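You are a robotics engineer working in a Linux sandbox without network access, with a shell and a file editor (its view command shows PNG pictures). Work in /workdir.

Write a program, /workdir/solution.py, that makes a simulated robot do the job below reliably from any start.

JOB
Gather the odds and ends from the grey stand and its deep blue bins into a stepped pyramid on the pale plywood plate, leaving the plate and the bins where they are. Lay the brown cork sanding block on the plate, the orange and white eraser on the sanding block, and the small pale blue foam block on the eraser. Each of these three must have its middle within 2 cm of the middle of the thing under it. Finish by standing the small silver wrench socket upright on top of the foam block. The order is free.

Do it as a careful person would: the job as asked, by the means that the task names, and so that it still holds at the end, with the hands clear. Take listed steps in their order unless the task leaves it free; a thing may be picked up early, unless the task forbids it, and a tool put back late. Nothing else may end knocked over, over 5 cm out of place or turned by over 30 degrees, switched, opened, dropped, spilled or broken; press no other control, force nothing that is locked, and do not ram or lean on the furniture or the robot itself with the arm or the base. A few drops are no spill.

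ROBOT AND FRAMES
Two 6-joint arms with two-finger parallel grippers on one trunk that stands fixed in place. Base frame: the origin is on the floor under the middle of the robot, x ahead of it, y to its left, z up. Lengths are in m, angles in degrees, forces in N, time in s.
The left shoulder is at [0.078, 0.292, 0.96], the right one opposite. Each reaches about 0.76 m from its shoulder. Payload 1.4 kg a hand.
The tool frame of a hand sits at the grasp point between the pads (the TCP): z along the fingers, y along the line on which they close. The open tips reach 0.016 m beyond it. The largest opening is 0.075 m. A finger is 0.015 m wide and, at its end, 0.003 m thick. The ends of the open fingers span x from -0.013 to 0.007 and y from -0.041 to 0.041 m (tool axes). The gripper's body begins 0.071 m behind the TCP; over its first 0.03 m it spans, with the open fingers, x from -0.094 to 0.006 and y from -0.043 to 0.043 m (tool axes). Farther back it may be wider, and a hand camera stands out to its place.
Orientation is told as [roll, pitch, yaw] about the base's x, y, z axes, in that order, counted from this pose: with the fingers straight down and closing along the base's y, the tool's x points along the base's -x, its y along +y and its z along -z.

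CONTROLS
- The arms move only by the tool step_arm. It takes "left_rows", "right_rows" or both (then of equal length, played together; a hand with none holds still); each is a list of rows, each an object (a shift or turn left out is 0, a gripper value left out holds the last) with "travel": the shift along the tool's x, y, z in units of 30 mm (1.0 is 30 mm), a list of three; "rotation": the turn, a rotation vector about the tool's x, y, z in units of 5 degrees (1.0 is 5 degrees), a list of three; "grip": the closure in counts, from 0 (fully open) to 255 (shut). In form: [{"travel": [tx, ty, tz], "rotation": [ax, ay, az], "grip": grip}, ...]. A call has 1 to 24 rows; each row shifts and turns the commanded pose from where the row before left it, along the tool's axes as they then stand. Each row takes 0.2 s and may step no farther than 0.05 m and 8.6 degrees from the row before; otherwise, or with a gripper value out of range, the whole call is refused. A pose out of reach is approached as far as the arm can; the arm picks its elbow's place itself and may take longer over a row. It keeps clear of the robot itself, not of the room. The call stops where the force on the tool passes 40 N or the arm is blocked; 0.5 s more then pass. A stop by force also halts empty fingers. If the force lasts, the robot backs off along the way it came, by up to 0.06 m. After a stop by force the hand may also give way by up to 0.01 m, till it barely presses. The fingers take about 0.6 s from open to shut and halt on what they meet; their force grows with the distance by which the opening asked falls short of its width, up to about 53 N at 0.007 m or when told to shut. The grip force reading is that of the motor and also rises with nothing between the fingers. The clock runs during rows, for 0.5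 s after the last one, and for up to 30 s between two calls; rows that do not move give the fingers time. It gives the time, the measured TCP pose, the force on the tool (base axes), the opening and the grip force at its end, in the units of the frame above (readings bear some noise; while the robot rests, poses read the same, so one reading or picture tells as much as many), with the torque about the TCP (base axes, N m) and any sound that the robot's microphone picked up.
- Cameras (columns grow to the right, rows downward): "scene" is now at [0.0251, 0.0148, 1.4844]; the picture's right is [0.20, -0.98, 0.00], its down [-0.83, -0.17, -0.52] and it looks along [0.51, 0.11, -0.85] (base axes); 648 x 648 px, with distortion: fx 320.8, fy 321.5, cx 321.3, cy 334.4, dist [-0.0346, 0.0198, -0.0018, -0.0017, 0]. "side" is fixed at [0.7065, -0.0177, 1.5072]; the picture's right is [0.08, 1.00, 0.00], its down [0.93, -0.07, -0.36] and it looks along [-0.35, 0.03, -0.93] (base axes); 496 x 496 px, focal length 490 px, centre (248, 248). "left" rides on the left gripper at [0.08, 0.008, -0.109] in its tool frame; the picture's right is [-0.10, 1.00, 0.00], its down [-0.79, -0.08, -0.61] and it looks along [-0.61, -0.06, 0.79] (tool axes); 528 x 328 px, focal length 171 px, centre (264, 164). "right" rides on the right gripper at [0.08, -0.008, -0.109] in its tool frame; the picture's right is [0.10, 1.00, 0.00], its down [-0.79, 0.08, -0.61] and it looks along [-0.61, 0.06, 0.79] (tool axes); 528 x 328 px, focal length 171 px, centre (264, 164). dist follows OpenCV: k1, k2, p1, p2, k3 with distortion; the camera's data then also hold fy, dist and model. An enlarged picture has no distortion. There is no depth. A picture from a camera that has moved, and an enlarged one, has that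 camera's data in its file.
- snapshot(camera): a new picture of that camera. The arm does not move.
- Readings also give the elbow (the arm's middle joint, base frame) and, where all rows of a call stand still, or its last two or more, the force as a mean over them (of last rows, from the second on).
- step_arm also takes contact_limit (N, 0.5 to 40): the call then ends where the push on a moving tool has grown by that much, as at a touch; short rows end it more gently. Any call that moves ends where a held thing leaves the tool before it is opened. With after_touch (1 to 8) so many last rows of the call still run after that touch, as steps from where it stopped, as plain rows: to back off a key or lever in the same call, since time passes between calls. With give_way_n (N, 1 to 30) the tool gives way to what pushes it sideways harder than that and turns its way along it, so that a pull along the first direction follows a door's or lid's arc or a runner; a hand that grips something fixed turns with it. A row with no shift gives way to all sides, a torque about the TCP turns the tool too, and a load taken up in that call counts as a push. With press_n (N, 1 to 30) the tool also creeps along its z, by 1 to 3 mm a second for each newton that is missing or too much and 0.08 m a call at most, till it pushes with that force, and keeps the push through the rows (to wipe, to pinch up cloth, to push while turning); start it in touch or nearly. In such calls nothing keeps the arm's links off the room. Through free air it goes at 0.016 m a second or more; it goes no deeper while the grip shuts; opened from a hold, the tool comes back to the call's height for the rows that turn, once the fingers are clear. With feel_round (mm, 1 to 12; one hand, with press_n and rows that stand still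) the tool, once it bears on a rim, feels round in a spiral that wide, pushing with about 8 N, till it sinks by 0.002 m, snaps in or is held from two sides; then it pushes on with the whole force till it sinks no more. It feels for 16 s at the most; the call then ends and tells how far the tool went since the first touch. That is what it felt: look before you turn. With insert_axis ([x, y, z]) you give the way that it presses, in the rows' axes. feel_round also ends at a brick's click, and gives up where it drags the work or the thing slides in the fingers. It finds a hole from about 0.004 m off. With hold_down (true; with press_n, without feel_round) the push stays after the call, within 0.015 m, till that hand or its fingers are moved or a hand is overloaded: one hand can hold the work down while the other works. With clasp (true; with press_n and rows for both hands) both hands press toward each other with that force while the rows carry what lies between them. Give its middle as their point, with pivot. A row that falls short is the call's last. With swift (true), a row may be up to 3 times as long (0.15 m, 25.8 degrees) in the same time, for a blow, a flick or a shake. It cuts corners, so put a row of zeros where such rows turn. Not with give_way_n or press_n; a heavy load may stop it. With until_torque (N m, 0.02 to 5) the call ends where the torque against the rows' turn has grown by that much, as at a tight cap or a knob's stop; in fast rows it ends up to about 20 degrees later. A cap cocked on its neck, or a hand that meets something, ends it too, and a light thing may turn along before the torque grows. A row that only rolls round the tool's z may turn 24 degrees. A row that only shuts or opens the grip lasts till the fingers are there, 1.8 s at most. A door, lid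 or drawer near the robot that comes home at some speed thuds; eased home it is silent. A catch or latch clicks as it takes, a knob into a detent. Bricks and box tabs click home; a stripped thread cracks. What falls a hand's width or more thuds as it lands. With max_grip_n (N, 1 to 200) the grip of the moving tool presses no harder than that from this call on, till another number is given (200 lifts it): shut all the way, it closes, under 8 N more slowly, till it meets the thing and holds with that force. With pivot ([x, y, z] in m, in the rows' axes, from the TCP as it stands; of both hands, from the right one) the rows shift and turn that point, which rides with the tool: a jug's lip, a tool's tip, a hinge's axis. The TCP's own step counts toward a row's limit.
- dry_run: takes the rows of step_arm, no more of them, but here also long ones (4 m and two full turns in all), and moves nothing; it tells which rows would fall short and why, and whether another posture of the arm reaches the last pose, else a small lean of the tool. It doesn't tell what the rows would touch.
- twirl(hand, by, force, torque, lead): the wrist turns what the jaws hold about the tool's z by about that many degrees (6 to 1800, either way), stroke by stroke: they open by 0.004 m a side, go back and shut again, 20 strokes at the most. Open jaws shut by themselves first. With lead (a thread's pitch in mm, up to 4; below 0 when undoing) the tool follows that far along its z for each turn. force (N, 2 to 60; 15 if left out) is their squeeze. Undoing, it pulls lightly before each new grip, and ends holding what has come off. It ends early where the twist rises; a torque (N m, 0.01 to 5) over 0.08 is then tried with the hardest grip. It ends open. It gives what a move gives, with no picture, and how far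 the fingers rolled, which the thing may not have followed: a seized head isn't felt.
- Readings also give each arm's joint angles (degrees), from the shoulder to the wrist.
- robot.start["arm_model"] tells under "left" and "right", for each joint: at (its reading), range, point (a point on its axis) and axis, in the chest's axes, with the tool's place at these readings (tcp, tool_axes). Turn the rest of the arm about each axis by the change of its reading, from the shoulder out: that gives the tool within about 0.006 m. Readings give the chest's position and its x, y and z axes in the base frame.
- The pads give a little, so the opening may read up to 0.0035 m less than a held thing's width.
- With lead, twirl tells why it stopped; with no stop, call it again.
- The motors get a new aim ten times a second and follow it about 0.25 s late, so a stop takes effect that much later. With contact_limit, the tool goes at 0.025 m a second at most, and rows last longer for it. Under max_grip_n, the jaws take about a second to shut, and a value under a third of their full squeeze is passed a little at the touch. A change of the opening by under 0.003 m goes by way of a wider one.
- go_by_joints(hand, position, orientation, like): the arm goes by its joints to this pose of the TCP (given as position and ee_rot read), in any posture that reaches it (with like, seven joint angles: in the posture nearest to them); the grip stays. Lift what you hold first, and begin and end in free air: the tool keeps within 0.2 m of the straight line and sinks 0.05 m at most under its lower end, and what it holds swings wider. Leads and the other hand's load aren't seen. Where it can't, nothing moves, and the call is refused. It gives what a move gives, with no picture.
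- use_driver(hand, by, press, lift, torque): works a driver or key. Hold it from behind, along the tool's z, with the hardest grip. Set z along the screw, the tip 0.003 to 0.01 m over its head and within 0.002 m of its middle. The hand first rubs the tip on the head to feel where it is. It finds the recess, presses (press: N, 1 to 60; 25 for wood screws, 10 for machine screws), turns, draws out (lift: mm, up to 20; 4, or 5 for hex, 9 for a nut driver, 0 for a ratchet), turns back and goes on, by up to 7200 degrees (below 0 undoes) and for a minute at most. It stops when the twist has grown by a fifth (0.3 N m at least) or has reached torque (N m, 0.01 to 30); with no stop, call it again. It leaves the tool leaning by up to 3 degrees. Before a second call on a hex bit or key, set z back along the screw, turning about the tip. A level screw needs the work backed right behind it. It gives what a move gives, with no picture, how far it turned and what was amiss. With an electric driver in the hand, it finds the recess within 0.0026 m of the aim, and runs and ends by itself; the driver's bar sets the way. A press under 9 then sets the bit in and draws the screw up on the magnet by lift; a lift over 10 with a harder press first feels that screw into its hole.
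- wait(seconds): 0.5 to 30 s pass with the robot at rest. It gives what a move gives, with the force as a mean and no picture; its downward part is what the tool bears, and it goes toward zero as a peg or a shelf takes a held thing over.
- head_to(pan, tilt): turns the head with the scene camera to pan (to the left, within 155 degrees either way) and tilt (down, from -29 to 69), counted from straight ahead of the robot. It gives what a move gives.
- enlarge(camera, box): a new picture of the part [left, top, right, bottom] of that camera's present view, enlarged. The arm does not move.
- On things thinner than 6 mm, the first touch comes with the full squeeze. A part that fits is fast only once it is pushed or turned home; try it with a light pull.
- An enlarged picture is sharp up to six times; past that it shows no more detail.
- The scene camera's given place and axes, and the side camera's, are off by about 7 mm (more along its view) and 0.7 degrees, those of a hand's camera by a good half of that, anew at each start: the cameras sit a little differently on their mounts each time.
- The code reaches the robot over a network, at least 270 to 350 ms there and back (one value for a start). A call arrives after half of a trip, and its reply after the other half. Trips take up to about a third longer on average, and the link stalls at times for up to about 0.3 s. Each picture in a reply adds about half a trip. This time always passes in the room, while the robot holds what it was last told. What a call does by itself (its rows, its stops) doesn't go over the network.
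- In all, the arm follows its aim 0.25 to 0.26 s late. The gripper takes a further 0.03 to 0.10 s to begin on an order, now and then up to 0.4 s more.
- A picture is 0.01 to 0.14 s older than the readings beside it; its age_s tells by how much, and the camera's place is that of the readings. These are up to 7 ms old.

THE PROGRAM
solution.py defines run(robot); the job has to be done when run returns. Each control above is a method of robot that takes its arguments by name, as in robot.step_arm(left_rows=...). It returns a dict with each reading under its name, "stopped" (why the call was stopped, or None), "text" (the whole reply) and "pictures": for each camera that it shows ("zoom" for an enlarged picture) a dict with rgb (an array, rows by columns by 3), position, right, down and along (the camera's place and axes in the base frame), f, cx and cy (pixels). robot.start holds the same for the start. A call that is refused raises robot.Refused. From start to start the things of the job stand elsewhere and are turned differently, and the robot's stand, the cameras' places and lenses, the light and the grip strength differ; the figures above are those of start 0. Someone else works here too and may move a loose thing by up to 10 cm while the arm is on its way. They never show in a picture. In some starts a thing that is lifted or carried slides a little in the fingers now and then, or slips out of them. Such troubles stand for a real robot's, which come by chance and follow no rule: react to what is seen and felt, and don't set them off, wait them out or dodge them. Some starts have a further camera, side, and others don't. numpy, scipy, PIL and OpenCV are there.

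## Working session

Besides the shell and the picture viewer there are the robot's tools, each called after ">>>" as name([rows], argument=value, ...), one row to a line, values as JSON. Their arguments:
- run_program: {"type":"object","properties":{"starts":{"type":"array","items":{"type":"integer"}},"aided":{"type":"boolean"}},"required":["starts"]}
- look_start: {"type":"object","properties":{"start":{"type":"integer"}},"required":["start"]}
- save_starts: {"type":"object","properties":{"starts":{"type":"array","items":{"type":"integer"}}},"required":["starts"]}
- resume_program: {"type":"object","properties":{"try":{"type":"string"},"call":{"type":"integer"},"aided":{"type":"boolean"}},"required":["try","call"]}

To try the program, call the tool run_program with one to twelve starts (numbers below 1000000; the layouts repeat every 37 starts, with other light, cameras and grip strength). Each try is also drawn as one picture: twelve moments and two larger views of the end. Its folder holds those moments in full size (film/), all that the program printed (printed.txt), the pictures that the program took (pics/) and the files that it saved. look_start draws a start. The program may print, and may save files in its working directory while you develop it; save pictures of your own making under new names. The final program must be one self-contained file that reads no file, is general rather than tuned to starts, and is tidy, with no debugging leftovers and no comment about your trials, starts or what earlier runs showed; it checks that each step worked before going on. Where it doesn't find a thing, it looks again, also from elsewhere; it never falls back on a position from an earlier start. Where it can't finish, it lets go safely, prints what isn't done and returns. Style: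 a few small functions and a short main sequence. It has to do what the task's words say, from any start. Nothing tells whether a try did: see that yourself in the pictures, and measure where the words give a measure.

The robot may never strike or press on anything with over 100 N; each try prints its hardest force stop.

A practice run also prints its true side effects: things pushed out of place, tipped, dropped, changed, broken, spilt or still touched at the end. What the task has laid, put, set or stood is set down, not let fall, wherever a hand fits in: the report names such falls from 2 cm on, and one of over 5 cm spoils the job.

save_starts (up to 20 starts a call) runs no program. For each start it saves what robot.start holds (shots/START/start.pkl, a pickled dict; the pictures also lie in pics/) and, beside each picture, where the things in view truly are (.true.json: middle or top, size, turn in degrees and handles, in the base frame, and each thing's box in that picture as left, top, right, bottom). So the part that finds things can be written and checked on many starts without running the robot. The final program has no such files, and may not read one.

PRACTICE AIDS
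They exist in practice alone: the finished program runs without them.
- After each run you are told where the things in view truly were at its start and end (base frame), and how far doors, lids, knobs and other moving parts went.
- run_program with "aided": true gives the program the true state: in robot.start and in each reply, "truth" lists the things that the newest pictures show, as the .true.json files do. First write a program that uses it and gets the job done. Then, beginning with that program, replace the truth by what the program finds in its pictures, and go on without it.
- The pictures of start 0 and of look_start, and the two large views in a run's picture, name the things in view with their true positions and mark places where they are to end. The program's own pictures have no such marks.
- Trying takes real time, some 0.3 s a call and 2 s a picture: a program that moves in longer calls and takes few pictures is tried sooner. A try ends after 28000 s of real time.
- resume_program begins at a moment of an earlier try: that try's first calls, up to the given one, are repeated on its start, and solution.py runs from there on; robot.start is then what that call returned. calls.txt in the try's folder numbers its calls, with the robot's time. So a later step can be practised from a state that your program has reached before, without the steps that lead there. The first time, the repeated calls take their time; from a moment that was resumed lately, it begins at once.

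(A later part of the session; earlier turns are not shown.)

```bash
cd /workdir; cat src/f_work.py
```

```text
# ---------------------------------------------------------------- moving things

def swept_points(arm):
    """Points of the hand and of what it holds, in the tool frame."""
    load = apply(arm.held.pose, grid(*[np.linspace(-1, 1, 5)] * 3) * arm.held.half) if arm.held else np.zeros((0, 3))
    return np.vstack([hand_points(arm, arm.opening), load])


def is_clear(cell, arm, poses, gap=0.025):
    points = np.float32(apply(poses, swept_points(arm)))
    return (points[..., 2].min() > STAND_TOP + gap and distance_to(cell.boxes(), points).min() > gap
            and distance_to(cell.bounds(), points).min() > 0)


def best_slant(cell, arm, pose):
    """The drift that leaves the hand most room from bins and furniture on its way up from a pose."""
    slants = grid(*[np.linspace(-0.15, 0.15, 7)] * 2, [0])
    poses = raised(pose, np.arange(0.04, 0.17, 0.015)[:, None], slants[:, None])
    walls = [box for other in [*cell.bins, cell.stand] if other for box in other.boxes()] + cell.bounds()[1:]
    room = distance_to(walls, np.float32(apply(poses, swept_points(arm))))
    costs = (ramp(room.min(2), 0.025, -0.005) ** 2 + ramp(arm.margin(poses), 5, 0)).sum(1)
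    return slants[np.argmin(costs + 0.5 * length(slants))]


def way_up(cell, arm, pose, least, gap=0.025):
    """Poses from this one up to where the hand is well clear of everything."""
    lifts = np.arange(0, 0.25, 0.005)
    poses = raised(pose, lifts[:, None], best_slant(cell, arm, pose))
    last = next((k for k, lift in enumerate(lifts) if lift >= least and is_clear(cell, arm, poses[k], gap)), len(lifts))
    return poses[:last + 1]


def hovering(cell, arm, pose, least=0.06, gap=0.025):
    return way_up(cell, arm, pose, least, gap)[-1]


def is_near(arm, pose):
    """Whether the hand is about over or under a pose, and turned like it."""
    way = twist_between(arm.pose(), pose)
    return length(way[:2]) < 0.008 and length(way[3:]) < 0.1


def back_off(cell, arm, least=0.0):
    path = way_up(cell, arm, arm.pose(), least)
    if len(path) > 2:
        arm.follow(arm.angles_for(path[1:]), 0.015)


def travel(cell, arm, goal):
    """By the joints to a pose in free air, no higher on the way than need be."""
    start = arm.pose()
    for level in np.arange(min(start[2, 3], goal[2, 3]), 1.1, 0.02):
        up, over = (raised(pose, max(0.0, level - pose[2, 3])) for pose in (start, goal))
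        sweep = np.linspace(arm.angles_for(up), arm.angles_for(over), 30)
        if is_clear(cell, arm, arm.pose_at(sweep[1:]), 0.02):
            rise, fall = arm.angles_for(straight(start, up)), arm.angles_for(straight(over, goal))
            return arm.follow(np.vstack([rise, sweep, fall]))
    raise Trouble(f"the {arm.hand} arm has no clear way")


def park(cell, arm):
    """Out of the head camera's view and the other arm's way."""
    goal = pose_of((0.34, 0.3 * arm.side, 1.08), about(1, -40) @ FINGERS_DOWN)
    if length((arm.pose() - goal)[:3, 3]) > 0.04:
        back_off(cell, arm)
        travel(cell, arm, goal)


def descend(cell, arm, target, stops):
    """Down toward target() in stages, each (height above it, the thing that must be in view there)."""
    slant = best_slant(cell, arm, target())
    for height, wanted in stops:
        if arm.pose()[2, 3] > target()[2, 3] + height + 0.012:
            arm.move(raised(target(), height, slant))
            look(cell, arm, wanted)
        arm.settle(raised(target(), min(height, arm.pose()[2, 3] - target()[2, 3]), slant), 0.001 + 0.03 * height)


def make_way(cell, arm):
    park(cell, cell.arms[arm is cell.arms[0]])
    back_off(cell, arm)


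def push(cell, thing, arm, poses):
    """Leads the shut fingertips through these poses, given in the thing's frame, to move it into the open."""
    make_way(cell, arm)
    arm.grip(0.0, 10)
    travel(cell, arm, hovering(cell, arm, thing.pose @ poses[0], gap=0.039))
    look(cell, arm, thing)
    descend(cell, arm, lambda: thing.pose @ poses[0], [(0.07, thing), (0.025, thing)])
    start, _, end = thing.pose @ poses
    cell.lose(thing)
    cell.handled.add(thing.kind)
    for pose in (start, end, straight(end, start, 8)[1]):
        arm.move(pose, 0.006, free=False)
    back_off(cell, arm)


def hover_to_grip(cell, thing, plan, goal):
    """Brings the hand over the thing, looks, and plans again. Gives None if it is harder to get at than it seemed."""
    arm = plan.arm
    make_way(cell, arm)
    for gap, last in ((0.039, False), (0.025, False), (0.025, True)):
        if abs(arm.opening - plan.opening) > 0.003:
            arm.grip(plan.opening)
        least = np.clip(blind_way(cell, arm, thing, thing.pose @ plan.grasp) + 0.02, 0.06, 0.15)
        travel(cell, arm, hovering(cell, arm, thing.pose @ plan.grasp, least, gap))
        look(cell, arm, thing)
        limit, plan = plan.cost + 3, plan if last else Planner(cell, thing, [arm]).plan(goal)
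        if plan.cost > limit:
            return None
        over = hovering(cell, arm, thing.pose @ plan.grasp, least)
        if is_near(arm, over) and abs(arm.opening - plan.opening) < 0.003:
            break
    return plan


def close_on(arm, thing):
    """Shuts the fingers, which centre and square the thing. If they stay wider than it is, it sits askew."""
    arm.grip(0.0, GRIP_FORCE[thing.kind])
    pose, up = np.linalg.inv(arm.pose()) @ thing.pose, arm.pose()[2, :3]
    face = np.sign(pose[1, :3]) * (np.abs(pose[1, :3]) == np.abs(pose[1, :3]).max())
    if thing.kind == "socket" and not face[2]:
        face = unit(pose[1, :3] * (1, 1, 0))
    excess = arm.opening - 2 * thing.extent(thing.pose[:3, :3] @ face)
    if abs(excess) > 0.006:
        raise Trouble(f"the fingers did not close on the {thing.kind}")
    squaring = np.cross(pose[:3, :3] @ face, (0, 1, 0))
    axes = turn(squaring if excess < 0.0005 else up * (squaring @ up)) @ pose[:3, :3]
    arm.held = make_thing(thing.kind, pose_of(pose[:3, 3] * (1, 0, 1), axes))


def check_hold(arm):
    if arm.has_lost_load():
        kind, arm.held = arm.held.kind, None
        raise Trouble(f"the {kind} has slipped out of the fingers")


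def pick(cell, thing, plan):
    arm = plan.arm

    def target():
        return thing.pose @ plan.grasp

    descend(cell, arm, target, [(0.06, thing), (grip_depth(thing) + 0.011, thing)])
    cell.handled.add(thing.kind)
    arm.move(target(), 0.01, free=False)
    look(cell, arm, thing)
    arm.settle(target(), 0.0025, free=False)
    if length((arm.pose() - target())[:3, 3]) > 0.007:
        raise Trouble(f"the fingers did not get round the {thing.kind}")
    cell.forget(thing)
    close_on(arm, thing)
    back_off(cell, arm, 0.03)


def hover_to_release(cell, arm, goal):
    """Carries the held thing over the goal and looks. Gives how it is to lie and how far to open."""
    kind, width = arm.held.kind, arm.opening
    for attempt in range(3):
        poses, costs = release_options(arm, kind, goal, np.linalg.inv(arm.held.pose))
        boxes, fingers = obstacles(cell), finger_points(width)
        cost, index, opening = min(
            (*cheapest(poses, costs + tight, (hand_points(arm, opening), boxes), (fingers, boxes)), opening)
            for opening, tight in openings_for(width).items())
        if not np.isfinite(cost):
            return None
        over = hovering(cell, arm, poses[index], 0.045)
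        if attempt and is_near(arm, over):
            break
        travel(cell, arm, over)
        check_hold(arm)
        look(cell, arm, goal.support)
    return goal.turns(kind)[0][index], opening


def touch_down(arm, pose):
    """Lowers the load onto its support; anew, and less deep, if pressing has made the soft arm swerve."""
    height = -0.001 if arm.held.kind == "socket" else 0.0005
    for again in (True, True, False):
        arm.move(raised(pose, height), 0.005, free=False)
        miss = (arm.pose() - pose)[:3, 3]
        if not again or length(miss[:2]) < 0.004 + 0.3 * (arm.held.half.max() - 0.0175):
            break
        height = np.clip(miss[2], height, 0.004)
        arm.move(raised(arm.pose(), 0.008))
        arm.settle(raised(pose, height + 0.007), 0.0015)


def set_down(cell, arm, goal):
    """Sets the held thing down at the goal or, where this grip does not allow it, on the stand."""
    make_way(cell, arm)
    cell.doubt_stack()
    for goal in itertools.chain([goal] if goal else [], free_spots(cell, arm.held, arm.pose()[:3, 3])):
        choice = hover_to_release(cell, arm, goal)
        if choice:
            break
    else:
        raise Trouble(f"there is no room to set the {arm.held.kind} down")
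    thing, (axes, opening) = arm.held, choice

    def target():
        return releasing(thing.kind, goal, axes, np.linalg.inv(thing.pose))[0]

    descend(cell, arm, target, [(0.045, goal.support), (0.01, None)])
    check_hold(arm)
    touch_down(arm, target())
    lying = goal.pose(thing.kind, axes)
    lying[:2, 3] = (arm.pose() @ thing.pose)[:2, 3]
    arm.grip(opening)
    arm.held, thing.pose = None, lying
    if isinstance(goal, Lean):
        cell.lose(thing)
        return arm.move(arm.pose() @ pose_of(-0.04 * UP), 0.006, free=False)
    cell.enter(thing, spread(0.001, 0.0004, 0.4, 2.0) if goal.support else spread(0.004, 0.0004, 0.4, 4.0))
    cell.doubt_stack()
    back_off(cell, arm, 0.05)
    look(cell, arm, thing)


# ---------------------------------------------------------------- the job

def missing(cell):
    known = list(cell.things) + [arm.held.kind for arm in cell.arms if arm.held]
    return ["bin"] * (2 - len(cell.bins)) + [kind for kind in STACK if kind not in known]


def viewpoint(cell, arm, spot):
    """Cost and tool pose of this hand's best view down on a spot, ahead of its fingers."""
    yaw, pitch = grid(np.arange(0, 360, 15), (-15, 0, 15, 30)).T
    axes, spot = about(2, yaw) @ about(1, -pitch) @ FINGERS_DOWN, np.r_[spot[:2], STAND_TOP + 0.01]
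    eyes = spot - 0.31 * axes @ arm.mount[:3, :3] @ about(0, 22)[:, 2]
    poses, ring = pose_of(eyes - axes @ arm.mount[:3, 3], axes), spot + 0.06 * about(2, np.arange(0, 360, 30))[:, :, 0]
    hidden = np.array([hidden_by(cell.boxes(), eye, ring).mean() for eye in eyes])
    costs = ((pitch + 15) / 30) ** 2 + 10 * hidden + np.where(arm.margin(poses) > 5, 3 * bool(arm.held), np.inf)
    costs += 0.3 * length(twist_between(arm.pose(), poses) * (4, 4, 4, 1, 1, 1)) + arm.dread(poses)
    cost, index = cheapest(poses, costs, (swept_points(arm), obstacles(cell)))
    return cost, poses[index]


def inspect(cell, spot):
    """Searches round a spot with a hand camera."""
    cost, pose, arm = min(((*viewpoint(cell, arm, spot), arm) for arm in cell.arms), key=lambda way: way[0])
    if cost < np.inf:
        make_way(cell, arm)
        travel(cell, arm, hovering(cell, arm, pose, 0.0))
        view = look(cell, arm)
        for kind in missing(cell):
            locate(cell, arm, view, kind, around(spot, 0.15))


def survey(cell):
    """Finds whatever is not known: where it was last, else with the head camera, else in the bins and all over."""
    while cell.lost_at and missing(cell):
        inspect(cell, cell.lost_at.pop(0))
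    cell.lost_at.clear()
    if missing(cell) or not cell.stand:
        for arm in cell.arms:
            park(cell, arm)
        view = cell.head.close_up(corners(WORK_AREA))
        for kind in missing(cell):
            locate(cell, cell.head, view, kind, WORK_AREA)
        if not cell.stand and "bin" not in missing(cell):
            locate_stand(cell, view)
    for spot in [other.middle for other in cell.bins] + list(grid((0.4, 0.62), (0.1, -0.1, -0.3))):
        if missing(cell):
            inspect(cell, spot)
    cell.handled.update(missing(cell))
    return bool(cell.stand) and not missing(cell)


def is_stacked(cell, kind):
    """Whether it lies flat, safely and centred on the thing that belongs under it."""
    thing, support = cell.things.get(kind), cell.things.get(STACK[STACK.index(kind) - 1])
    return bool(thing and support and rests_on(thing, support) and support.covers(thing.middle, -0.004)
                and length((thing.middle - support.middle)[:2]) < 0.017 and abs(thing.pose[2, 2]) > 0.95)


def not_done(cell):
    return [kind for kind in STACK[1:] if not is_stacked(cell, kind)]


def next_move(cell):
    """The kind to move next and its goal; None for a thing that only has to get out of the way."""
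    kind = not_done(cell)[0]
    goal = Goal(*[cell.things[lower] for lower in STACK[:STACK.index(kind)]][:-3:-1])
    for arm in cell.arms:
        if arm.held:
            return arm.held.kind, goal if arm.held.kind == kind else None
    pile = [goal.support, cell.things[kind]]
    for upper in STACK[STACK.index(kind) + 1:]:
        pile += [cell.things[upper]] * any(rests_on(cell.things[upper], lower) for lower in pile)
    return (kind, goal) if len(pile) == 2 else (pile[-1].kind, None)


def fetch(cell, thing, goal):
    """Picks a thing up, or first pushes it into the open. Gives the goal to which the grip can take it."""
    planner = Planner(cell, thing, cell.arms)
    (plan, goal), cost = plan_route(cell, planner, goal), planner.easiest(15)
    way = plan_push(cell, thing, cost - 1.5) if cost > 6.5 else None
    if way:
        return push(cell, thing, *way)
    if plan is NO_PLAN:
        cell.lose(thing)
        raise Trouble(f"no hand can take the {thing.kind} where it belongs")
    try:
        plan = hover_to_grip(cell, thing, plan, goal)
        if plan:
            pick(cell, thing, plan)
    except Trouble:
        cell.lose(thing)
        if not plan.arm.held:
            plan.arm.snags.append(thing.pose @ plan.grasp)
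        raise
    return goal


def move_next(cell):
    kind, goal = next_move(cell)
    if kind in cell.things:
        goal = fetch(cell, cell.things[kind], goal)
    for arm in cell.arms:
        if arm.held:
            set_down(cell, arm, goal)


def final_check(cell):
    """With both hands clear, the head camera must see the whole stack."""
    for arm in cell.arms:
        park(cell, arm)
    view = cell.head.close_up(corners(around(cell.things["plate"].middle, 0.1)))
    unseen = [thing for thing in map(cell.things.get, STACK) if not observe(cell, cell.head, view, thing, 0.8)]
    for thing in unseen[::-1]:
        if not cell.load_on(thing) and is_amiss(cell, cell.head, view, thing):
            cell.lose(thing)
    return not not_done(cell)


def recover(cell):
    """After trouble: open empty hands a little and lift both clear."""
    for arm in cell.arms:
        try:
            if arm.held:
                check_hold(arm)
        except Trouble as trouble:
            print(trouble)
        try:
            if arm.shut and not arm.held:
                arm.grip(min(arm.opening + 0.02, WIDEST))
            back_off(cell, arm)
        except Trouble as trouble:
            print(trouble)


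def let_go(cell):
    """Sets down whatever is still held and takes both hands away."""
    for arm in cell.arms * 3:
        try:
            if arm.held:
                set_down(cell, arm, None)
            park(cell, arm)
        except (Trouble, cell.robot.Refused) as trouble:
            print(trouble)
            recover(cell)


def run(robot):
    cell = Cell(robot)
    for _ in range(20):
        try:
            if not any(survey(cell) for _ in range(3)):
                print("Not found:", ", ".join(missing(cell)))
                break
            if not_done(cell):
                move_next(cell)
            elif final_check(cell):
                print("The stack stands.")
                return
        except (Trouble, robot.Refused, ValueError) as trouble:
            print(trouble)
            recover(cell)
    let_go(cell)
    print("Not stacked:", ", ".join(not_done(cell)))
```

```bash
cd /workdir; ./build.sh final; awk 'length>120' solution.py | wc -l; cat src/a_base.py src/b_view.py
```

```text
1915 solution.py
0
"""Stack cork block, eraser, foam block and wrench socket on the plywood plate.

The head camera surveys the stand. The hand cameras then guide every grip and every
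set-down, and the same pictures calibrate the arms, whose readings are off by degrees.
"""
import contextlib
import functools
import itertools
from collections import namedtuple

import cv2
import numpy as np
from scipy.spatial.transform import Rotation

UP = np.array([0.0, 0.0, 1.0])
STAND_TOP = 0.600
WORK_AREA = np.array([(0.20, -0.58), (0.82, 0.48)])
STACK = ["plate", "block", "eraser", "foam", "socket"]
SIZES = {"plate": (0.160, 0.090, 0.012), "block": (0.110, 0.062, 0.030),
         "eraser": (0.062, 0.022, 0.012), "foam": (0.035, 0.025, 0.022),
         "socket": (0.0185, 0.0185, 0.028), "bin": (0.235, 0.150, 0.125), "stand": (0.60, 0.64, 0.0)}
ROUNDING = {"plate": 0.0, "block": 0.003, "eraser": 0.001, "foam": 0.0005, "bin": 0.002}
BIN_FLOOR, BIN_WALL = 0.004, 0.003
# Boxes as (low corner, high corner). A bin's back wall has a ledge; its low front wall is at +x.
BIN_WALLS = [((-0.1175, -0.075, -0.0625), (0.1175, -0.072, 0.0625)),
             ((-0.1175, 0.072, -0.0625), (0.1175, 0.075, 0.0625)),
             ((-0.1175, -0.075, -0.0625), (-0.1145, 0.075, 0.0625)),
             ((-0.1175, -0.075, 0.045), (-0.109, 0.075, 0.0625)),
             ((0.1135, -0.075, -0.0625), (0.1175, 0.075, 0.0))]
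TRAY = ((0.172, -0.161, 0.0), (0.28, 0.083, 0.075))  # from the foot of the far bin, turned by 11 degrees
BENCH = ((0.19, -0.025, 0.0), (1.0, 0.5, 0.14))  # this and the next two from the middle of the stand
RACK = ((-0.8, 0.335, -0.6), (0.3, 1.0, 0.33))
WALL = ((-1.0, -1.5, -0.6), (1.0, -0.57, 1.5))
TRUNK = ((-0.5, -0.5, 0.0), (0.166, 0.5, 1.0))  # this and the next in the base frame
BELOW = ((-1.0, -1.5, 0.0), (1.5, 1.5, STAND_TOP))

WIDEST = 0.075
FINGERS_DOWN = np.diag([-1.0, 1.0, -1.0])
# Sections of a finger in the tool frame: z, least x, greatest x, thickness.
FINGER = np.array([(0.016, -0.010, 0.005, 0.0043), (-0.008, -0.028, 0.005, 0.0081),
                   (-0.02, -0.037, 0.005, 0.0123), (-0.04, -0.058, 0.006, 0.0197),
                   (-0.06, -0.094, 0.007, 0.026), (-0.075, -0.094, 0.007, 0.026)])


class Trouble(Exception):
    """A step did not work out."""


# ---------------------------------------------------------------- geometry

def turn(vector):
    return Rotation.from_rotvec(vector).as_matrix()


def turn_vector(matrix):
    return Rotation.from_matrix(matrix).as_rotvec()


def about(axis, degrees):
    """Rotation, or rotations, about the x (0), y (1) or z (2) axis."""
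    angle, i, j = np.radians(degrees), (axis + 1) % 3, (axis + 2) % 3
    matrix = np.zeros(np.shape(angle) + (3, 3))
    matrix[..., axis, axis] = 1.0
    matrix[..., i, i] = matrix[..., j, j] = np.cos(angle)
    matrix[..., j, i], matrix[..., i, j] = np.sin(angle), -np.sin(angle)
    return matrix


def length(v):
    return np.linalg.norm(v, axis=-1)


def unit(v):
    return v / np.maximum(length(v), 1e-12)[..., None]


def ramp(value, zero, one):
    return np.clip((value - zero) / (one - zero), 0.0, 1.0)


def grid(*axes):
    return np.stack(np.meshgrid(*axes, indexing="ij"), -1).reshape(-1, len(axes)).astype(float)


def pose_of(position=(0, 0, 0), axes=np.eye(3)):
    """The 4 x 4 matrix, or matrices, of a pose."""
    position, axes = np.asarray(position, float), np.asarray(axes, float)
    pose = np.zeros(np.broadcast_shapes(position.shape[:-1], axes.shape[:-2]) + (4, 4))
    pose[..., :3, :3], pose[..., :3, 3], pose[..., 3, 3] = axes, position, 1.0
    return pose


def apply(pose, points):
    return np.asarray(points) @ np.swapaxes(pose[..., :3, :3], -1, -2) + pose[..., None, :3, 3]


def nudged(pose, twist):
    """The pose shifted by twist[:3] and turned about its own origin by twist[3:]."""
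    return pose_of(pose[..., :3, 3] + twist[..., :3], turn(twist[..., 3:]) @ pose[..., :3, :3])


def raised(pose, height, slant=0.0):
    """The pose lifted; past the first 25 mm it also drifts sideways by `slant` times the height."""
    return pose_of(pose[..., :3, 3] + height * UP + np.maximum(height - 0.025, 0) * slant, pose[..., :3, :3])


def twist_between(a, b):
    rotation = b[..., :3, :3] @ np.swapaxes(a[..., :3, :3], -1, -2)
    return np.concatenate([b[..., :3, 3] - a[..., :3, 3], turn_vector(rotation)], -1)


def straight(a, b, count=20):
    return nudged(a, np.linspace(0, 1, count)[:, None] * twist_between(a, b))


def lever(arm):
    """Turns a twist about one point into the same motion told about a point `arm` away."""
    matrix = np.eye(6)
    matrix[:3, 3:] = np.cross(np.eye(3), arm).T
    return matrix


def spread(shift, height, tilt, yaw):
    """Covariance of a twist from standard deviations in metres and degrees."""
    return np.diag(np.r_[shift, shift, height, np.radians([tilt, tilt, yaw])] ** 2)


def placed(pose, spans, grow=0.0):
    """Boxes, each (pose, half size), from their low and high corners in a frame."""
    return [(pose @ pose_of(np.add(low, high) / 2), np.subtract(high, low) / 2 + grow) for low, high in spans]


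def hidden_by(boxes, eye, points):
    """Which points lie behind or inside one of the boxes."""
    hidden = np.zeros(len(points), bool)
    for pose, half in boxes:
        start = (eye - pose[:3, 3]) @ pose[:3, :3]
        way = (points - eye) @ pose[:3, :3] + 1e-12
        a, b = (-half - start) / way, (half - start) / way
        enter, leave = np.minimum(a, b).max(1), np.maximum(a, b).min(1)
        hidden |= (enter < leave) & (enter < 1) & (leave > 0)
    return hidden


def distance_to(boxes, points):
    """Distance of each point from the nearest box; negative inside."""
    least = np.ones(points.shape[:-1], np.float32)
    low, high = points.reshape(-1, 3).min(0), points.reshape(-1, 3).max(0)
    for pose, half in boxes:
        reach = np.abs(pose[:3, :3]) @ half + 0.04
        if np.all(pose[:3, 3] + reach > low) and np.all(pose[:3, 3] - reach < high):
            x, y, z = (np.abs(points @ np.float32(axis) - float(pose[:3, 3] @ axis)) - float(size)
                       for axis, size in zip(pose[:3, :3].T, half))
            outside = np.sqrt(np.maximum(x, 0) ** 2 + np.maximum(y, 0) ** 2 + np.maximum(z, 0) ** 2)
            least = np.minimum(least, outside + np.minimum(np.maximum(np.maximum(x, y), z), 0))
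    return least


# ---------------------------------------------------------------- shapes

class Thing:
    """A box of known size. The pose is that of its middle."""

    def __init__(self, kind, pose):
        self.kind, self.pose = kind, pose
        self.half = np.array(SIZES[kind]) / 2
        self.merit = 0.0  # how well it matched the picture in which it was found

    def correct(self, twist):
        self.pose = nudged(self.pose, twist)

    @property
    def colour(self):
        return self.kind

    @property
    def middle(self):
        return self.pose[:3, 3]

    @property
    def top(self):
        return self.middle[2] + self.extent(UP)

    @property
    def foot(self):
        return self.middle[2] - self.extent(UP)

    @property
    def on_edge(self):
        return self.kind in ("block", "eraser") and abs(self.pose[2, 1]) > 0.5

    def extent(self, way):
        """How far it reaches from its middle in a direction."""
        return np.abs(way @ self.pose[:3, :3]) @ self.half

    def covers(self, points, margin=0.0):
        """Whether it is over or under the points."""
        offset = (points - self.middle) * (1, 1, 0)
        return np.all(np.abs(offset @ self.pose[:3, :3]) < self.half + margin, -1)

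    def boxes(self, grow=0.0):
        return [(self.pose, self.half + grow)]

    def outline(self, eye, pose):
        """Short pieces (n x 2 x 3) of the edges seen from eye and, on the silhouette, the way out."""
        pieces, outward = [], []
        for a, b, out in self.edges((eye - pose[:3, 3]) @ pose[:3, :3]):
            cuts = np.linspace(a, b, int(np.clip(length(b - a) / 0.012, 1, 6)) + 1)
            pieces += list(zip(cuts, cuts[1:]))
            outward += [out] * (len(cuts) - 1)
        return apply(pose, np.reshape(pieces, (-1, 2, 3))), np.reshape(outward, (-1, 3)) @ pose[:3, :3].T

    def edges(self, eye):
        radius = ROUNDING[self.kind]
        for along, signs in itertools.product(range(3), grid((-1, 1), (-1, 1))):
            normals = np.eye(3)[[(along + 1) % 3, (along + 2) % 3]] * signs[:, None]
            corner, way = normals.sum(0), np.eye(3)[along]
            middle = corner * (self.half - radius)
            facing = normals @ (eye - middle) > 0
            if facing.any() and not (facing.all() and self.kind == "block"):
                out = corner if facing.all() else np.cross(way, eye - middle)
                middle = middle + radius * unit(out) * np.sign(out @ corner)
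                reach = way * (self.half - radius - 0.001)
                yield middle - reach, middle + reach, corner * (not facing.all())

    def marks(self, eye, pose, gap):
        """Points that should show its own colour from eye, and points that should not."""
        pieces, outward = self.outline(eye, pose)
        outer = outward.any(1)
        a, b = pieces[outer, 0], pieces[outer, 1]
        out = unit(np.cross(b - a, eye - a))
        out *= np.sign((outward[outer] * out).sum(1, keepdims=True))
        depth = min(0.012, 0.7 * np.median(self.half))
        return [np.vstack([a + part * (b - a) + side * (gap + away * depth) * out
                           for part, away in ((0.2, 0.0), (0.8, 0.35), (0.5, 1.0))]) for side in (-1, 1)]

    def neutral_marks(self):
        """Points in its own frame that must look white or grey."""
        return np.zeros((0, 3))


class Eraser(Thing):
    """White at its +x end, with an orange sleeve round the rest."""

    def edges(self, eye):
        yield from super().edges(eye)
        for face, across in (np.eye(3)[[1, 2]], np.eye(3)[[2, 1]]):
            if abs(eye @ face) - self.half @ face > 0.2 * length(eye):
                middle = self.half * (np.sign(eye @ face) * face + (0.29, 0, 0))
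                yield middle - 0.7 * self.half * across, middle + 0.7 * self.half * across, np.zeros(3)

    def marks(self, eye, pose, gap):
        inside, outside = super().marks(eye, pose, gap)
        along = (inside - pose[:3, 3]) @ pose[:3, 0] / self.half[0]
        return inside[along < 0.2], np.vstack([outside, inside[along > 0.5]])

    def neutral_marks(self):
        return self.half * grid((0.6, 0.8), (-0.4, 0, 0.4), [0])


class Bin(Thing):
    """An open box with a low front wall."""

    def boxes(self, grow=0.0):
        return placed(self.pose, BIN_WALLS, grow)

    def edges(self, eye):
        for a, b, out in super().edges(np.r_[eye[:2], max(eye[2], self.half[2] + 0.001)]):
            low_rim = min(a[2], b[2]) > 0 and min(a[0], b[0]) > 0
            yield (a * (1, 1, 0), b * (1, 1, 0), out) if low_rim else (a, b, out)


class Stand(Thing):
    """The stand's top, known by its far right corner. Its boxes are the bench and the tray at its far side."""

    def __init__(self, bins):
        near, far = sorted((other.middle for other in bins), key=length)
        axes = about(2, np.degrees(np.arctan2(*(far - near)[1::-1])))
        super().__init__("stand", pose_of(axes @ (far @ axes[:, 0] + 0.025, 0.11, STAND_TOP), axes))
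        self.far_bin = pose_of(np.r_[far[:2], STAND_TOP], about(2, 11) @ axes)

    def boxes(self, grow=0.0):
        return placed(self.pose, [BENCH], grow) + placed(self.far_bin, [TRAY], grow)

    def edges(self, eye):
        corner = self.half * (1, -1, 0)
        yield corner, corner - (0.35, 0, 0), np.array([0, -1, 0])
        yield corner, corner + (0, 0.17, 0), np.array([1, 0, 0])


class Tube(Thing):
    """The socket: a cylinder along z. Upright it shows a dark hole, on its side only glints."""

    @property
    def colour(self):
        return "hole" if abs(self.pose[2, 2]) > 0.6 else "glint"

    def extent(self, way):
        local = np.abs(way @ self.pose[:3, :3])
        return self.half[0] * np.hypot(local[0], local[1]) + self.half[2] * local[2]

    def edges(self, eye):
        radius, end = self.half[0], UP * self.half[2] * np.sign(eye[2])
        ring = about(2, np.degrees(np.arctan2(eye[1], eye[0])) + np.arange(-90, 271, 30))[:, :, 0]
        end_in_view = abs(eye[2]) - self.half[2] > 0.2 * length(eye)
        for k, (a, b) in enumerate(zip(0.93 * radius * ring, 0.93 * radius * ring[1:])):
            if k < 6:
                yield a - end, b - end, a - end
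            if k < 6 or end_in_view:
                yield a + end, b + end, (a + end) * (k >= 6 or not end_in_view)
            if end_in_view:
                yield 0.82 * a + end, 0.82 * b + end, 0 * a
        for side in ring[[0, 6]] * radius:
            yield side - 0.9 * end, side + 0.9 * end, side

    def neutral_marks(self):
        return grid([0], [0], (-0.008, -0.003, 0.003, 0.008))

    def marks(self, eye, pose, gap):
        if self.colour == "glint":
            return super().marks(eye, pose, 0.003)[0], super().marks(eye, pose, 0.012)[1]
        end = UP * self.half[2] * np.sign((eye - pose[:3, 3]) @ pose[:3, 2])
        ring = about(2, np.arange(0, 360, 20))[:, :, 0]
        return [apply(pose, np.vstack([radius * ring for radius in radii]) + end)
                for radii in ((0.002, 0.005), (0.0085, 0.012))]


class Fingers(Thing):
    """Both fingers as the hand's own camera sees them."""

    def __init__(self, opening, pose):
        self.kind, self.pose, self.half = "fingers", pose, np.full(3, 0.004)
        z, back, front, thickness = FINGER.T
        sections = [np.c_[x, opening / 2 + y, z] for x in (back, front) for y in (0 * z + 0.001, thickness)]
        self.corners = np.array([np.multiply(sections, (1, side, 1)) for side in (1, -1)])

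    def edges(self, eye):
        for (inner, _, tip, outer), out in zip(self.corners, np.array([(0, 1, 0), (0, -1, 0)])):
            yield tip[0] - 0.001 * out, outer[0] - 0.001 * out, UP
            yield from ((a, b, -out) for a, b in zip(inner, inner[1:3]))
            yield from ((a, b, out) for a, b in zip(outer, outer[1:4]))


def make_thing(kind, pose):
    return {"bin": Bin, "eraser": Eraser, "socket": Tube}.get(kind, Thing)(kind, pose)


# ---------------------------------------------------------------- pictures

Fit = namedtuple("Fit", "twist information contrast strength")
NO_FIT = Fit(np.zeros(6), np.zeros((6, 6)), 0.0, 0.0)
SURE_EDGES = {"hole": 0.48, "eraser": 0.56, "foam": 0.56}  # edge strength that chance does not reach
BIN_SHADE = np.float32([(0.0, 0.0), (-0.06, 0.17)])  # shift of red and blue in plain light and deep in a bin


def sample(image, pixels):
    """Bilinear samples of an image; NaN outside it."""
    flat = np.asarray(pixels, np.float32).reshape(-1, 2)
    padded = np.vstack([flat, np.zeros((-len(flat) % 512 + 512, 2), np.float32)]).reshape(-1, 512, 2)
    values = cv2.remap(image, padded, None, cv2.INTER_LINEAR, borderValue=(np.nan,) * 4)
    return values.reshape((-1,) + image.shape[2:])[:len(flat)].reshape(np.shape(pixels)[:-1] + image.shape[2:])


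def mean_of_known(values, axis, least):
    """Mean that skips NaN; NaN itself where fewer than `least` values are known."""
    known = np.isfinite(values).sum(axis)
    return np.where(known >= least, np.nansum(values, axis) / np.maximum(known, 1), np.nan)


def busyness(image, weight, scale):
    """0 where the image is smooth or has straight edges only, about 1 where weighty edges run all ways."""
    slopes = np.array(np.gradient(image[..., 0]))
    down, right = slopes / (np.hypot(*slopes) + 0.04) * cv2.erode(np.nan_to_num(weight[..., 0]), np.ones((5, 5)))
    a, b, c = (cv2.GaussianBlur(part, (0, 0), 0.004 * scale) for part in (down ** 2, down * right, right ** 2))
    return 3 * np.sqrt(np.maximum((a + c) / 2 - np.hypot((a - c) / 2, b), 0))[..., None]


def camera_pose(picture):
    left, _, right = np.linalg.svd(np.array([picture["right"], picture["down"], picture["along"]]).T)
    return pose_of(picture["position"], left @ right)


class View:
    """One picture with the best known pose of its camera (x right, y down, z ahead)."""

    def __init__(self, picture, pose):
        self.pose, self.focal = pose, picture["f"]
        self.centre = np.array([picture["cx"], picture["cy"]]) - 0.5
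        self.rgb = np.array(picture["rgb"], np.float32)
        self.masked = np.zeros(self.rgb.shape[:2], np.uint8)
        self.shades, self.logs, self.maps = None, None, {}
        self.usual_scale = 0.9 * self.focal / max(self.eye[2] - STAND_TOP, 0.1)

    @property
    def eye(self):
        return self.pose[:3, 3]

    def pixels(self, points):
        local = (points - self.eye) @ self.pose[:3, :3]
        return local[..., :2] / np.maximum(local[..., 2:], 1e-4) * self.focal + self.centre

    def scale(self, point):
        """Pixels per metre at a point."""
        return self.focal / max((point - self.eye) @ self.pose[:3, 2], 0.02)

    def mask(self, points):
        """Ignore the part of the picture that these points enclose."""
        hull = cv2.convexHull(np.int32(np.clip(self.pixels(points), -4000, 4000).round()))
        cv2.fillConvexPoly(self.masked, hull, 1)
        cv2.polylines(self.masked, [hull], True, 1, 5)
        for image in (self.shades, self.logs):
            image[self.masked > 0] = np.nan
        self.maps = {}

    def balance(self, spot, white):
        """Takes out the colour cast, judged by the grey stand near a spot. Gives that cast."""
        near = np.linspace(-0.16, 0.16, 40)
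        colours = sample(cv2.blur(self.rgb, (3, 3)), self.pixels(grid(spot[0] + near, spot[1] + near, [STAND_TOP])))
        colours = colours[np.nan_to_num(colours[:, 1]) > 90]
        tints = colours / colours[:, 1:2]
        for window in (0.3 if white is None else 0.14, 0.14, 0.08, 0.05):
            alike = tints[np.abs(tints / (np.ones(3) if white is None else white) - 1).max(1) < window]
            if len(alike) > 150:
                white = np.median(alike, 0)
        rgb = self.rgb / np.float32(1.0 if white is None else white)
        grey = rgb.mean(2, keepdims=True)
        self.shades = cv2.GaussianBlur(np.dstack([grey, 2 * (rgb - grey)]), (0, 0), 0.6)
        self.logs = np.log(cv2.GaussianBlur(rgb, (0, 0), 1.0) + 1)
        return white

    def likeness(self, kind):
        """For each pixel and each kind of light, how much its colour is that of this kind of thing."""
        if kind not in self.maps:
            light, shades = self.logs[..., 1:2], BIN_SHADE[:2 if kind in ("block", "foam", "white") else 1]
            red, blue = self.logs[..., :1] - light - shades[:, 0], self.logs[..., 2:] - light - shades[:, 1]
            self.maps[kind] = np.float32({
                "plate": lambda: ramp(blue, -0.08, -0.16) * ramp(red, 0.21, 0.15),
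                "block": lambda: ramp(blue, -0.18, -0.3) * ramp(red, 0.13, 0.2),
                "eraser": lambda: ramp(red, 0.26, 0.38) * ramp(blue, 0.15, -0.05),
                "foam": lambda: ramp(red, -0.03, -0.07) * ramp(blue, 0.26, 0.14) * ramp(blue, -0.12, -0.04),
                "bin": lambda: ramp(blue - red, 0.08, 0.2) * ramp(blue + 2 * red, 0.5, 0.3),
                "stand": lambda: light - 2 * np.hypot(red, blue),
                "fingers": lambda: -light - 2 * np.hypot(red, blue),
                "white": lambda: ramp(np.hypot(red, blue), 0.3, 0.18),
                "hole": lambda: -light - 2 * np.maximum(blue - red, 0) + (light - 5) * ramp(red - blue, 0.3, 0.5),
                "glint": lambda: busyness(light, self.likeness("white"), self.usual_scale),
            }[kind]())
        return self.maps[kind]

    def contrast(self, kind, inside, outside):
        """How much more the inside pixels look like this kind than the outside ones, row by row."""
        a, b = (mean_of_known(sample(self.likeness(kind), pixels), -2, max(6, 0.25 * pixels.shape[-2]))
                for pixels in (inside, outside))
        return np.nan_to_num(a - b).max(-1)


def best_twist(score, start, doubt, prior, weight, count):
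    """Random search round `start` for the twist with the best score that the prior allows."""
    chance, shape, inverse = np.random.default_rng(0), np.linalg.cholesky(doubt).T, np.linalg.inv(prior)
    for size in (1.0, 0.6, 0.35, 0.2):
        tries = start + size * np.vstack([np.zeros(6), chance.normal(size=(count, 6)) @ shape])
        scores = score(tries)
        index = np.argmax(scores - weight * ((tries @ inverse) * tries).sum(1))
        start = tries[index]
    return start, scores[index]


def in_view(view, points, boxes):
    return np.isfinite(sample(view.shades, view.pixels(points))[:, 0]) & ~hidden_by(boxes, view.eye, points)


def marks_in_view(view, thing, pose, boxes):
    marks = thing.marks(view.eye, pose, 1.5 / view.scale(thing.middle))
    return [points[in_view(view, points, boxes)] for points in marks]


def colour_fit(view, thing, boxes, prior):
    """Moves the thing until it covers its own colour in the picture. Gives (twist, contrast)."""
    scale, marks = view.scale(thing.middle), marks_in_view(view, thing, thing.pose, boxes)
    if min(map(len, marks)) < 8:
        return np.zeros(6), 0.0
    across = np.hstack([view.pose[:3, :2].T, np.zeros((2, 3))])
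    reach = 3 * np.sqrt(np.linalg.eigvalsh(across @ prior @ across.T).max()) + 0.002
    shifts = grid(*[np.linspace(-reach, reach, 2 * int(np.clip(reach / 0.002, 2, 22)) + 1)] * 2)
    contrast = view.contrast(thing.colour, *(view.pixels(points) + scale * shifts[:, None] for points in marks))
    shift = shifts[np.argmax(contrast - 0.08 * (length(shifts) / reach) ** 2)]
    start = prior @ across.T @ np.linalg.solve(across @ prior @ across.T + 1e-7 * np.eye(2), shift)
    doubt = np.linalg.inv(np.linalg.inv(prior) + across.T @ across / min(0.006, 0.3 * np.median(thing.half)) ** 2)

    def score(twists):
        moves = nudged(pose_of(thing.middle), twists)
        return view.contrast(thing.colour, *(view.pixels(apply(moves, points - thing.middle)) for points in marks))

    return best_twist(score, start, doubt, prior, 0.004, 200)


def edge_profiles(view, thing, pose, boxes, offsets):
    """Edge strength across each visible piece of the outline, and how a twist moves each piece."""
    pieces, _ = thing.outline(view.eye, pose)
    middles, ends = pieces.mean(1), view.pixels(pieces)
    way = ends[:, 1] - ends[:, 0]
    across = unit(way)[:, ::-1] * (1, -1)
    marks = ends[:, None, 0] + np.linspace(0.08, 0.92, 7)[:, None] * way[:, None]
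    steps = np.r_[offsets[0] - np.array([1.0, 0.5]), offsets, offsets[-1] + np.array([0.5, 1.0])]
    shades = mean_of_known(sample(view.shades, marks[:, None] + steps[:, None, None] * across[:, None, None]), 2, 4)
    step = length(shades[:, 4:] - shades[:, :-4]) / (np.nan_to_num(shades[..., 0]).max(1)[:, None] + 25)
    seen = np.isfinite(step[:, np.abs(offsets) <= 1]).all(1) & (length(way) > 1.5)
    seen &= ((middles - view.eye) @ view.pose[:3, 2] > 0.02) & ~hidden_by(boxes, view.eye, middles)
    shift = np.stack([((view.pixels(middles + 1e-5 * e) - view.pixels(middles)) * across).sum(1) * 1e5
                      for e in np.eye(3)], 1)
    step = np.nan_to_num(step[seen])
    return step / (step + 0.15), np.hstack([shift, np.cross(middles - pose[:3, 3], shift)])[seen]


def nearest_peaks(profiles, offsets, expected):
    """Place and height of the strongest peak of each profile near where it is expected."""
    before, here, after = profiles[:, :-2], profiles[:, 1:-1], profiles[:, 2:]
    is_peak = (here >= before) & (here > after) & (before > 0) & (after > 0)
    nearness = np.exp(-0.5 * ((offsets[1:-1] - expected[:, None]) / 1.5) ** 2)
    at = np.arange(len(profiles)), np.argmax(here * is_peak * nearness, 1)
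    part = 0.5 * (after[at] - before[at]) / np.maximum(2 * here[at] - before[at] - after[at], 1e-6)
    return offsets[1:-1][at[1]] + 0.5 * np.clip(part, -0.5, 0.5), here[at] * is_peak[at]


def edge_step(profiles, motion, offsets, twist, prior, blur):
    """One round of laying the outline on the edges. Gives (twist, information, edge strength)."""
    inverse, rows = np.linalg.inv(prior), np.arange(len(profiles))

    def score(twists):
        cells = np.round(2 * ((twists - twist) @ motion.T - offsets[0])).astype(int)
        return np.pad(profiles, ((0, 0), (1, 1)))[rows, np.clip(cells + 1, 0, len(offsets) + 1)].sum(1)

    doubt = np.linalg.inv(inverse + 4 * motion.T @ motion / (len(motion) * offsets[-1] ** 2))
    change = best_twist(score, twist, doubt, prior, 0.12, 400)[0] - twist
    peaks, heights = nearest_peaks(profiles, offsets, motion @ change)
    for _ in range(4):
        weights = ramp(heights, 0.15, 0.5) / blur ** 2 / (1 + ((peaks - motion @ change) / (1.5 * blur)) ** 2)
        information = motion.T @ (motion * weights[:, None])
        change = np.linalg.solve(inverse + information, motion.T @ (weights * peaks) - inverse @ twist)
    return twist + change, information / 2, np.mean(heights * (np.abs(peaks - motion @ change) < 2 * blur))


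def edge_fit(view, thing, boxes, prior, twist, contrast):
    scale = view.scale(thing.middle)
    blur = np.hypot(0.45, scale * (0.002 if thing.kind == "bin" else 0.0006))
    for width in (2.0 + 0.002 * scale, 1.5 + 0.0007 * scale):
        offsets = np.arange(-np.ceil(2 * width), np.ceil(2 * width) + 1) / 2
        profiles, motion = edge_profiles(view, thing, nudged(thing.pose, twist), boxes, offsets)
        if len(profiles) < 3:
            return NO_FIT
        twist, information, strength = edge_step(profiles, motion, offsets, twist, prior, blur)
    return Fit(twist, information, contrast, strength)


def fit(view, thing, boxes, prior):
    """Finds the twist, of covariance `prior`, that lays the thing on its image; boxes may hide it."""
    twist, contrast = colour_fit(view, thing, boxes, prior)
    found = edge_fit(view, thing, boxes, prior, twist, contrast) if contrast > 0.2 else NO_FIT
    if contrast < 0.5 and thing.colour in SURE_EDGES:
        # Deep in a bin or close under the hand the colours fade, and only sharp edges tell.
        by_edges = edge_fit(view, thing, boxes, prior, np.zeros(6), 0.55)
        found = by_edges if by_edges.strength > max(SURE_EDGES[thing.colour], found.strength - 0.05) else found
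    elif contrast > 0.2 and found.strength < 0.68:
        # A side in deep shade misleads the colour fit.
        by_edges = edge_fit(view, thing, boxes, prior, np.zeros(6), contrast)
        marks = marks_in_view(view, thing, nudged(thing.pose, by_edges.twist), boxes)
        keeps_colour = view.contrast(thing.colour, *map(view.pixels, marks)) > 0.6 * contrast
        if keeps_colour and by_edges.strength > found.strength + 0.04:
            found = by_edges
    neutral = apply(nudged(thing.pose, found.twist), thing.neutral_marks())
    neutral = view.pixels(neutral[in_view(view, neutral, boxes)])
    if len(neutral) > 2 and np.nan_to_num(sample(view.likeness("white"), neutral)).mean(0).max() < 0.3:
        return NO_FIT
    return found
```

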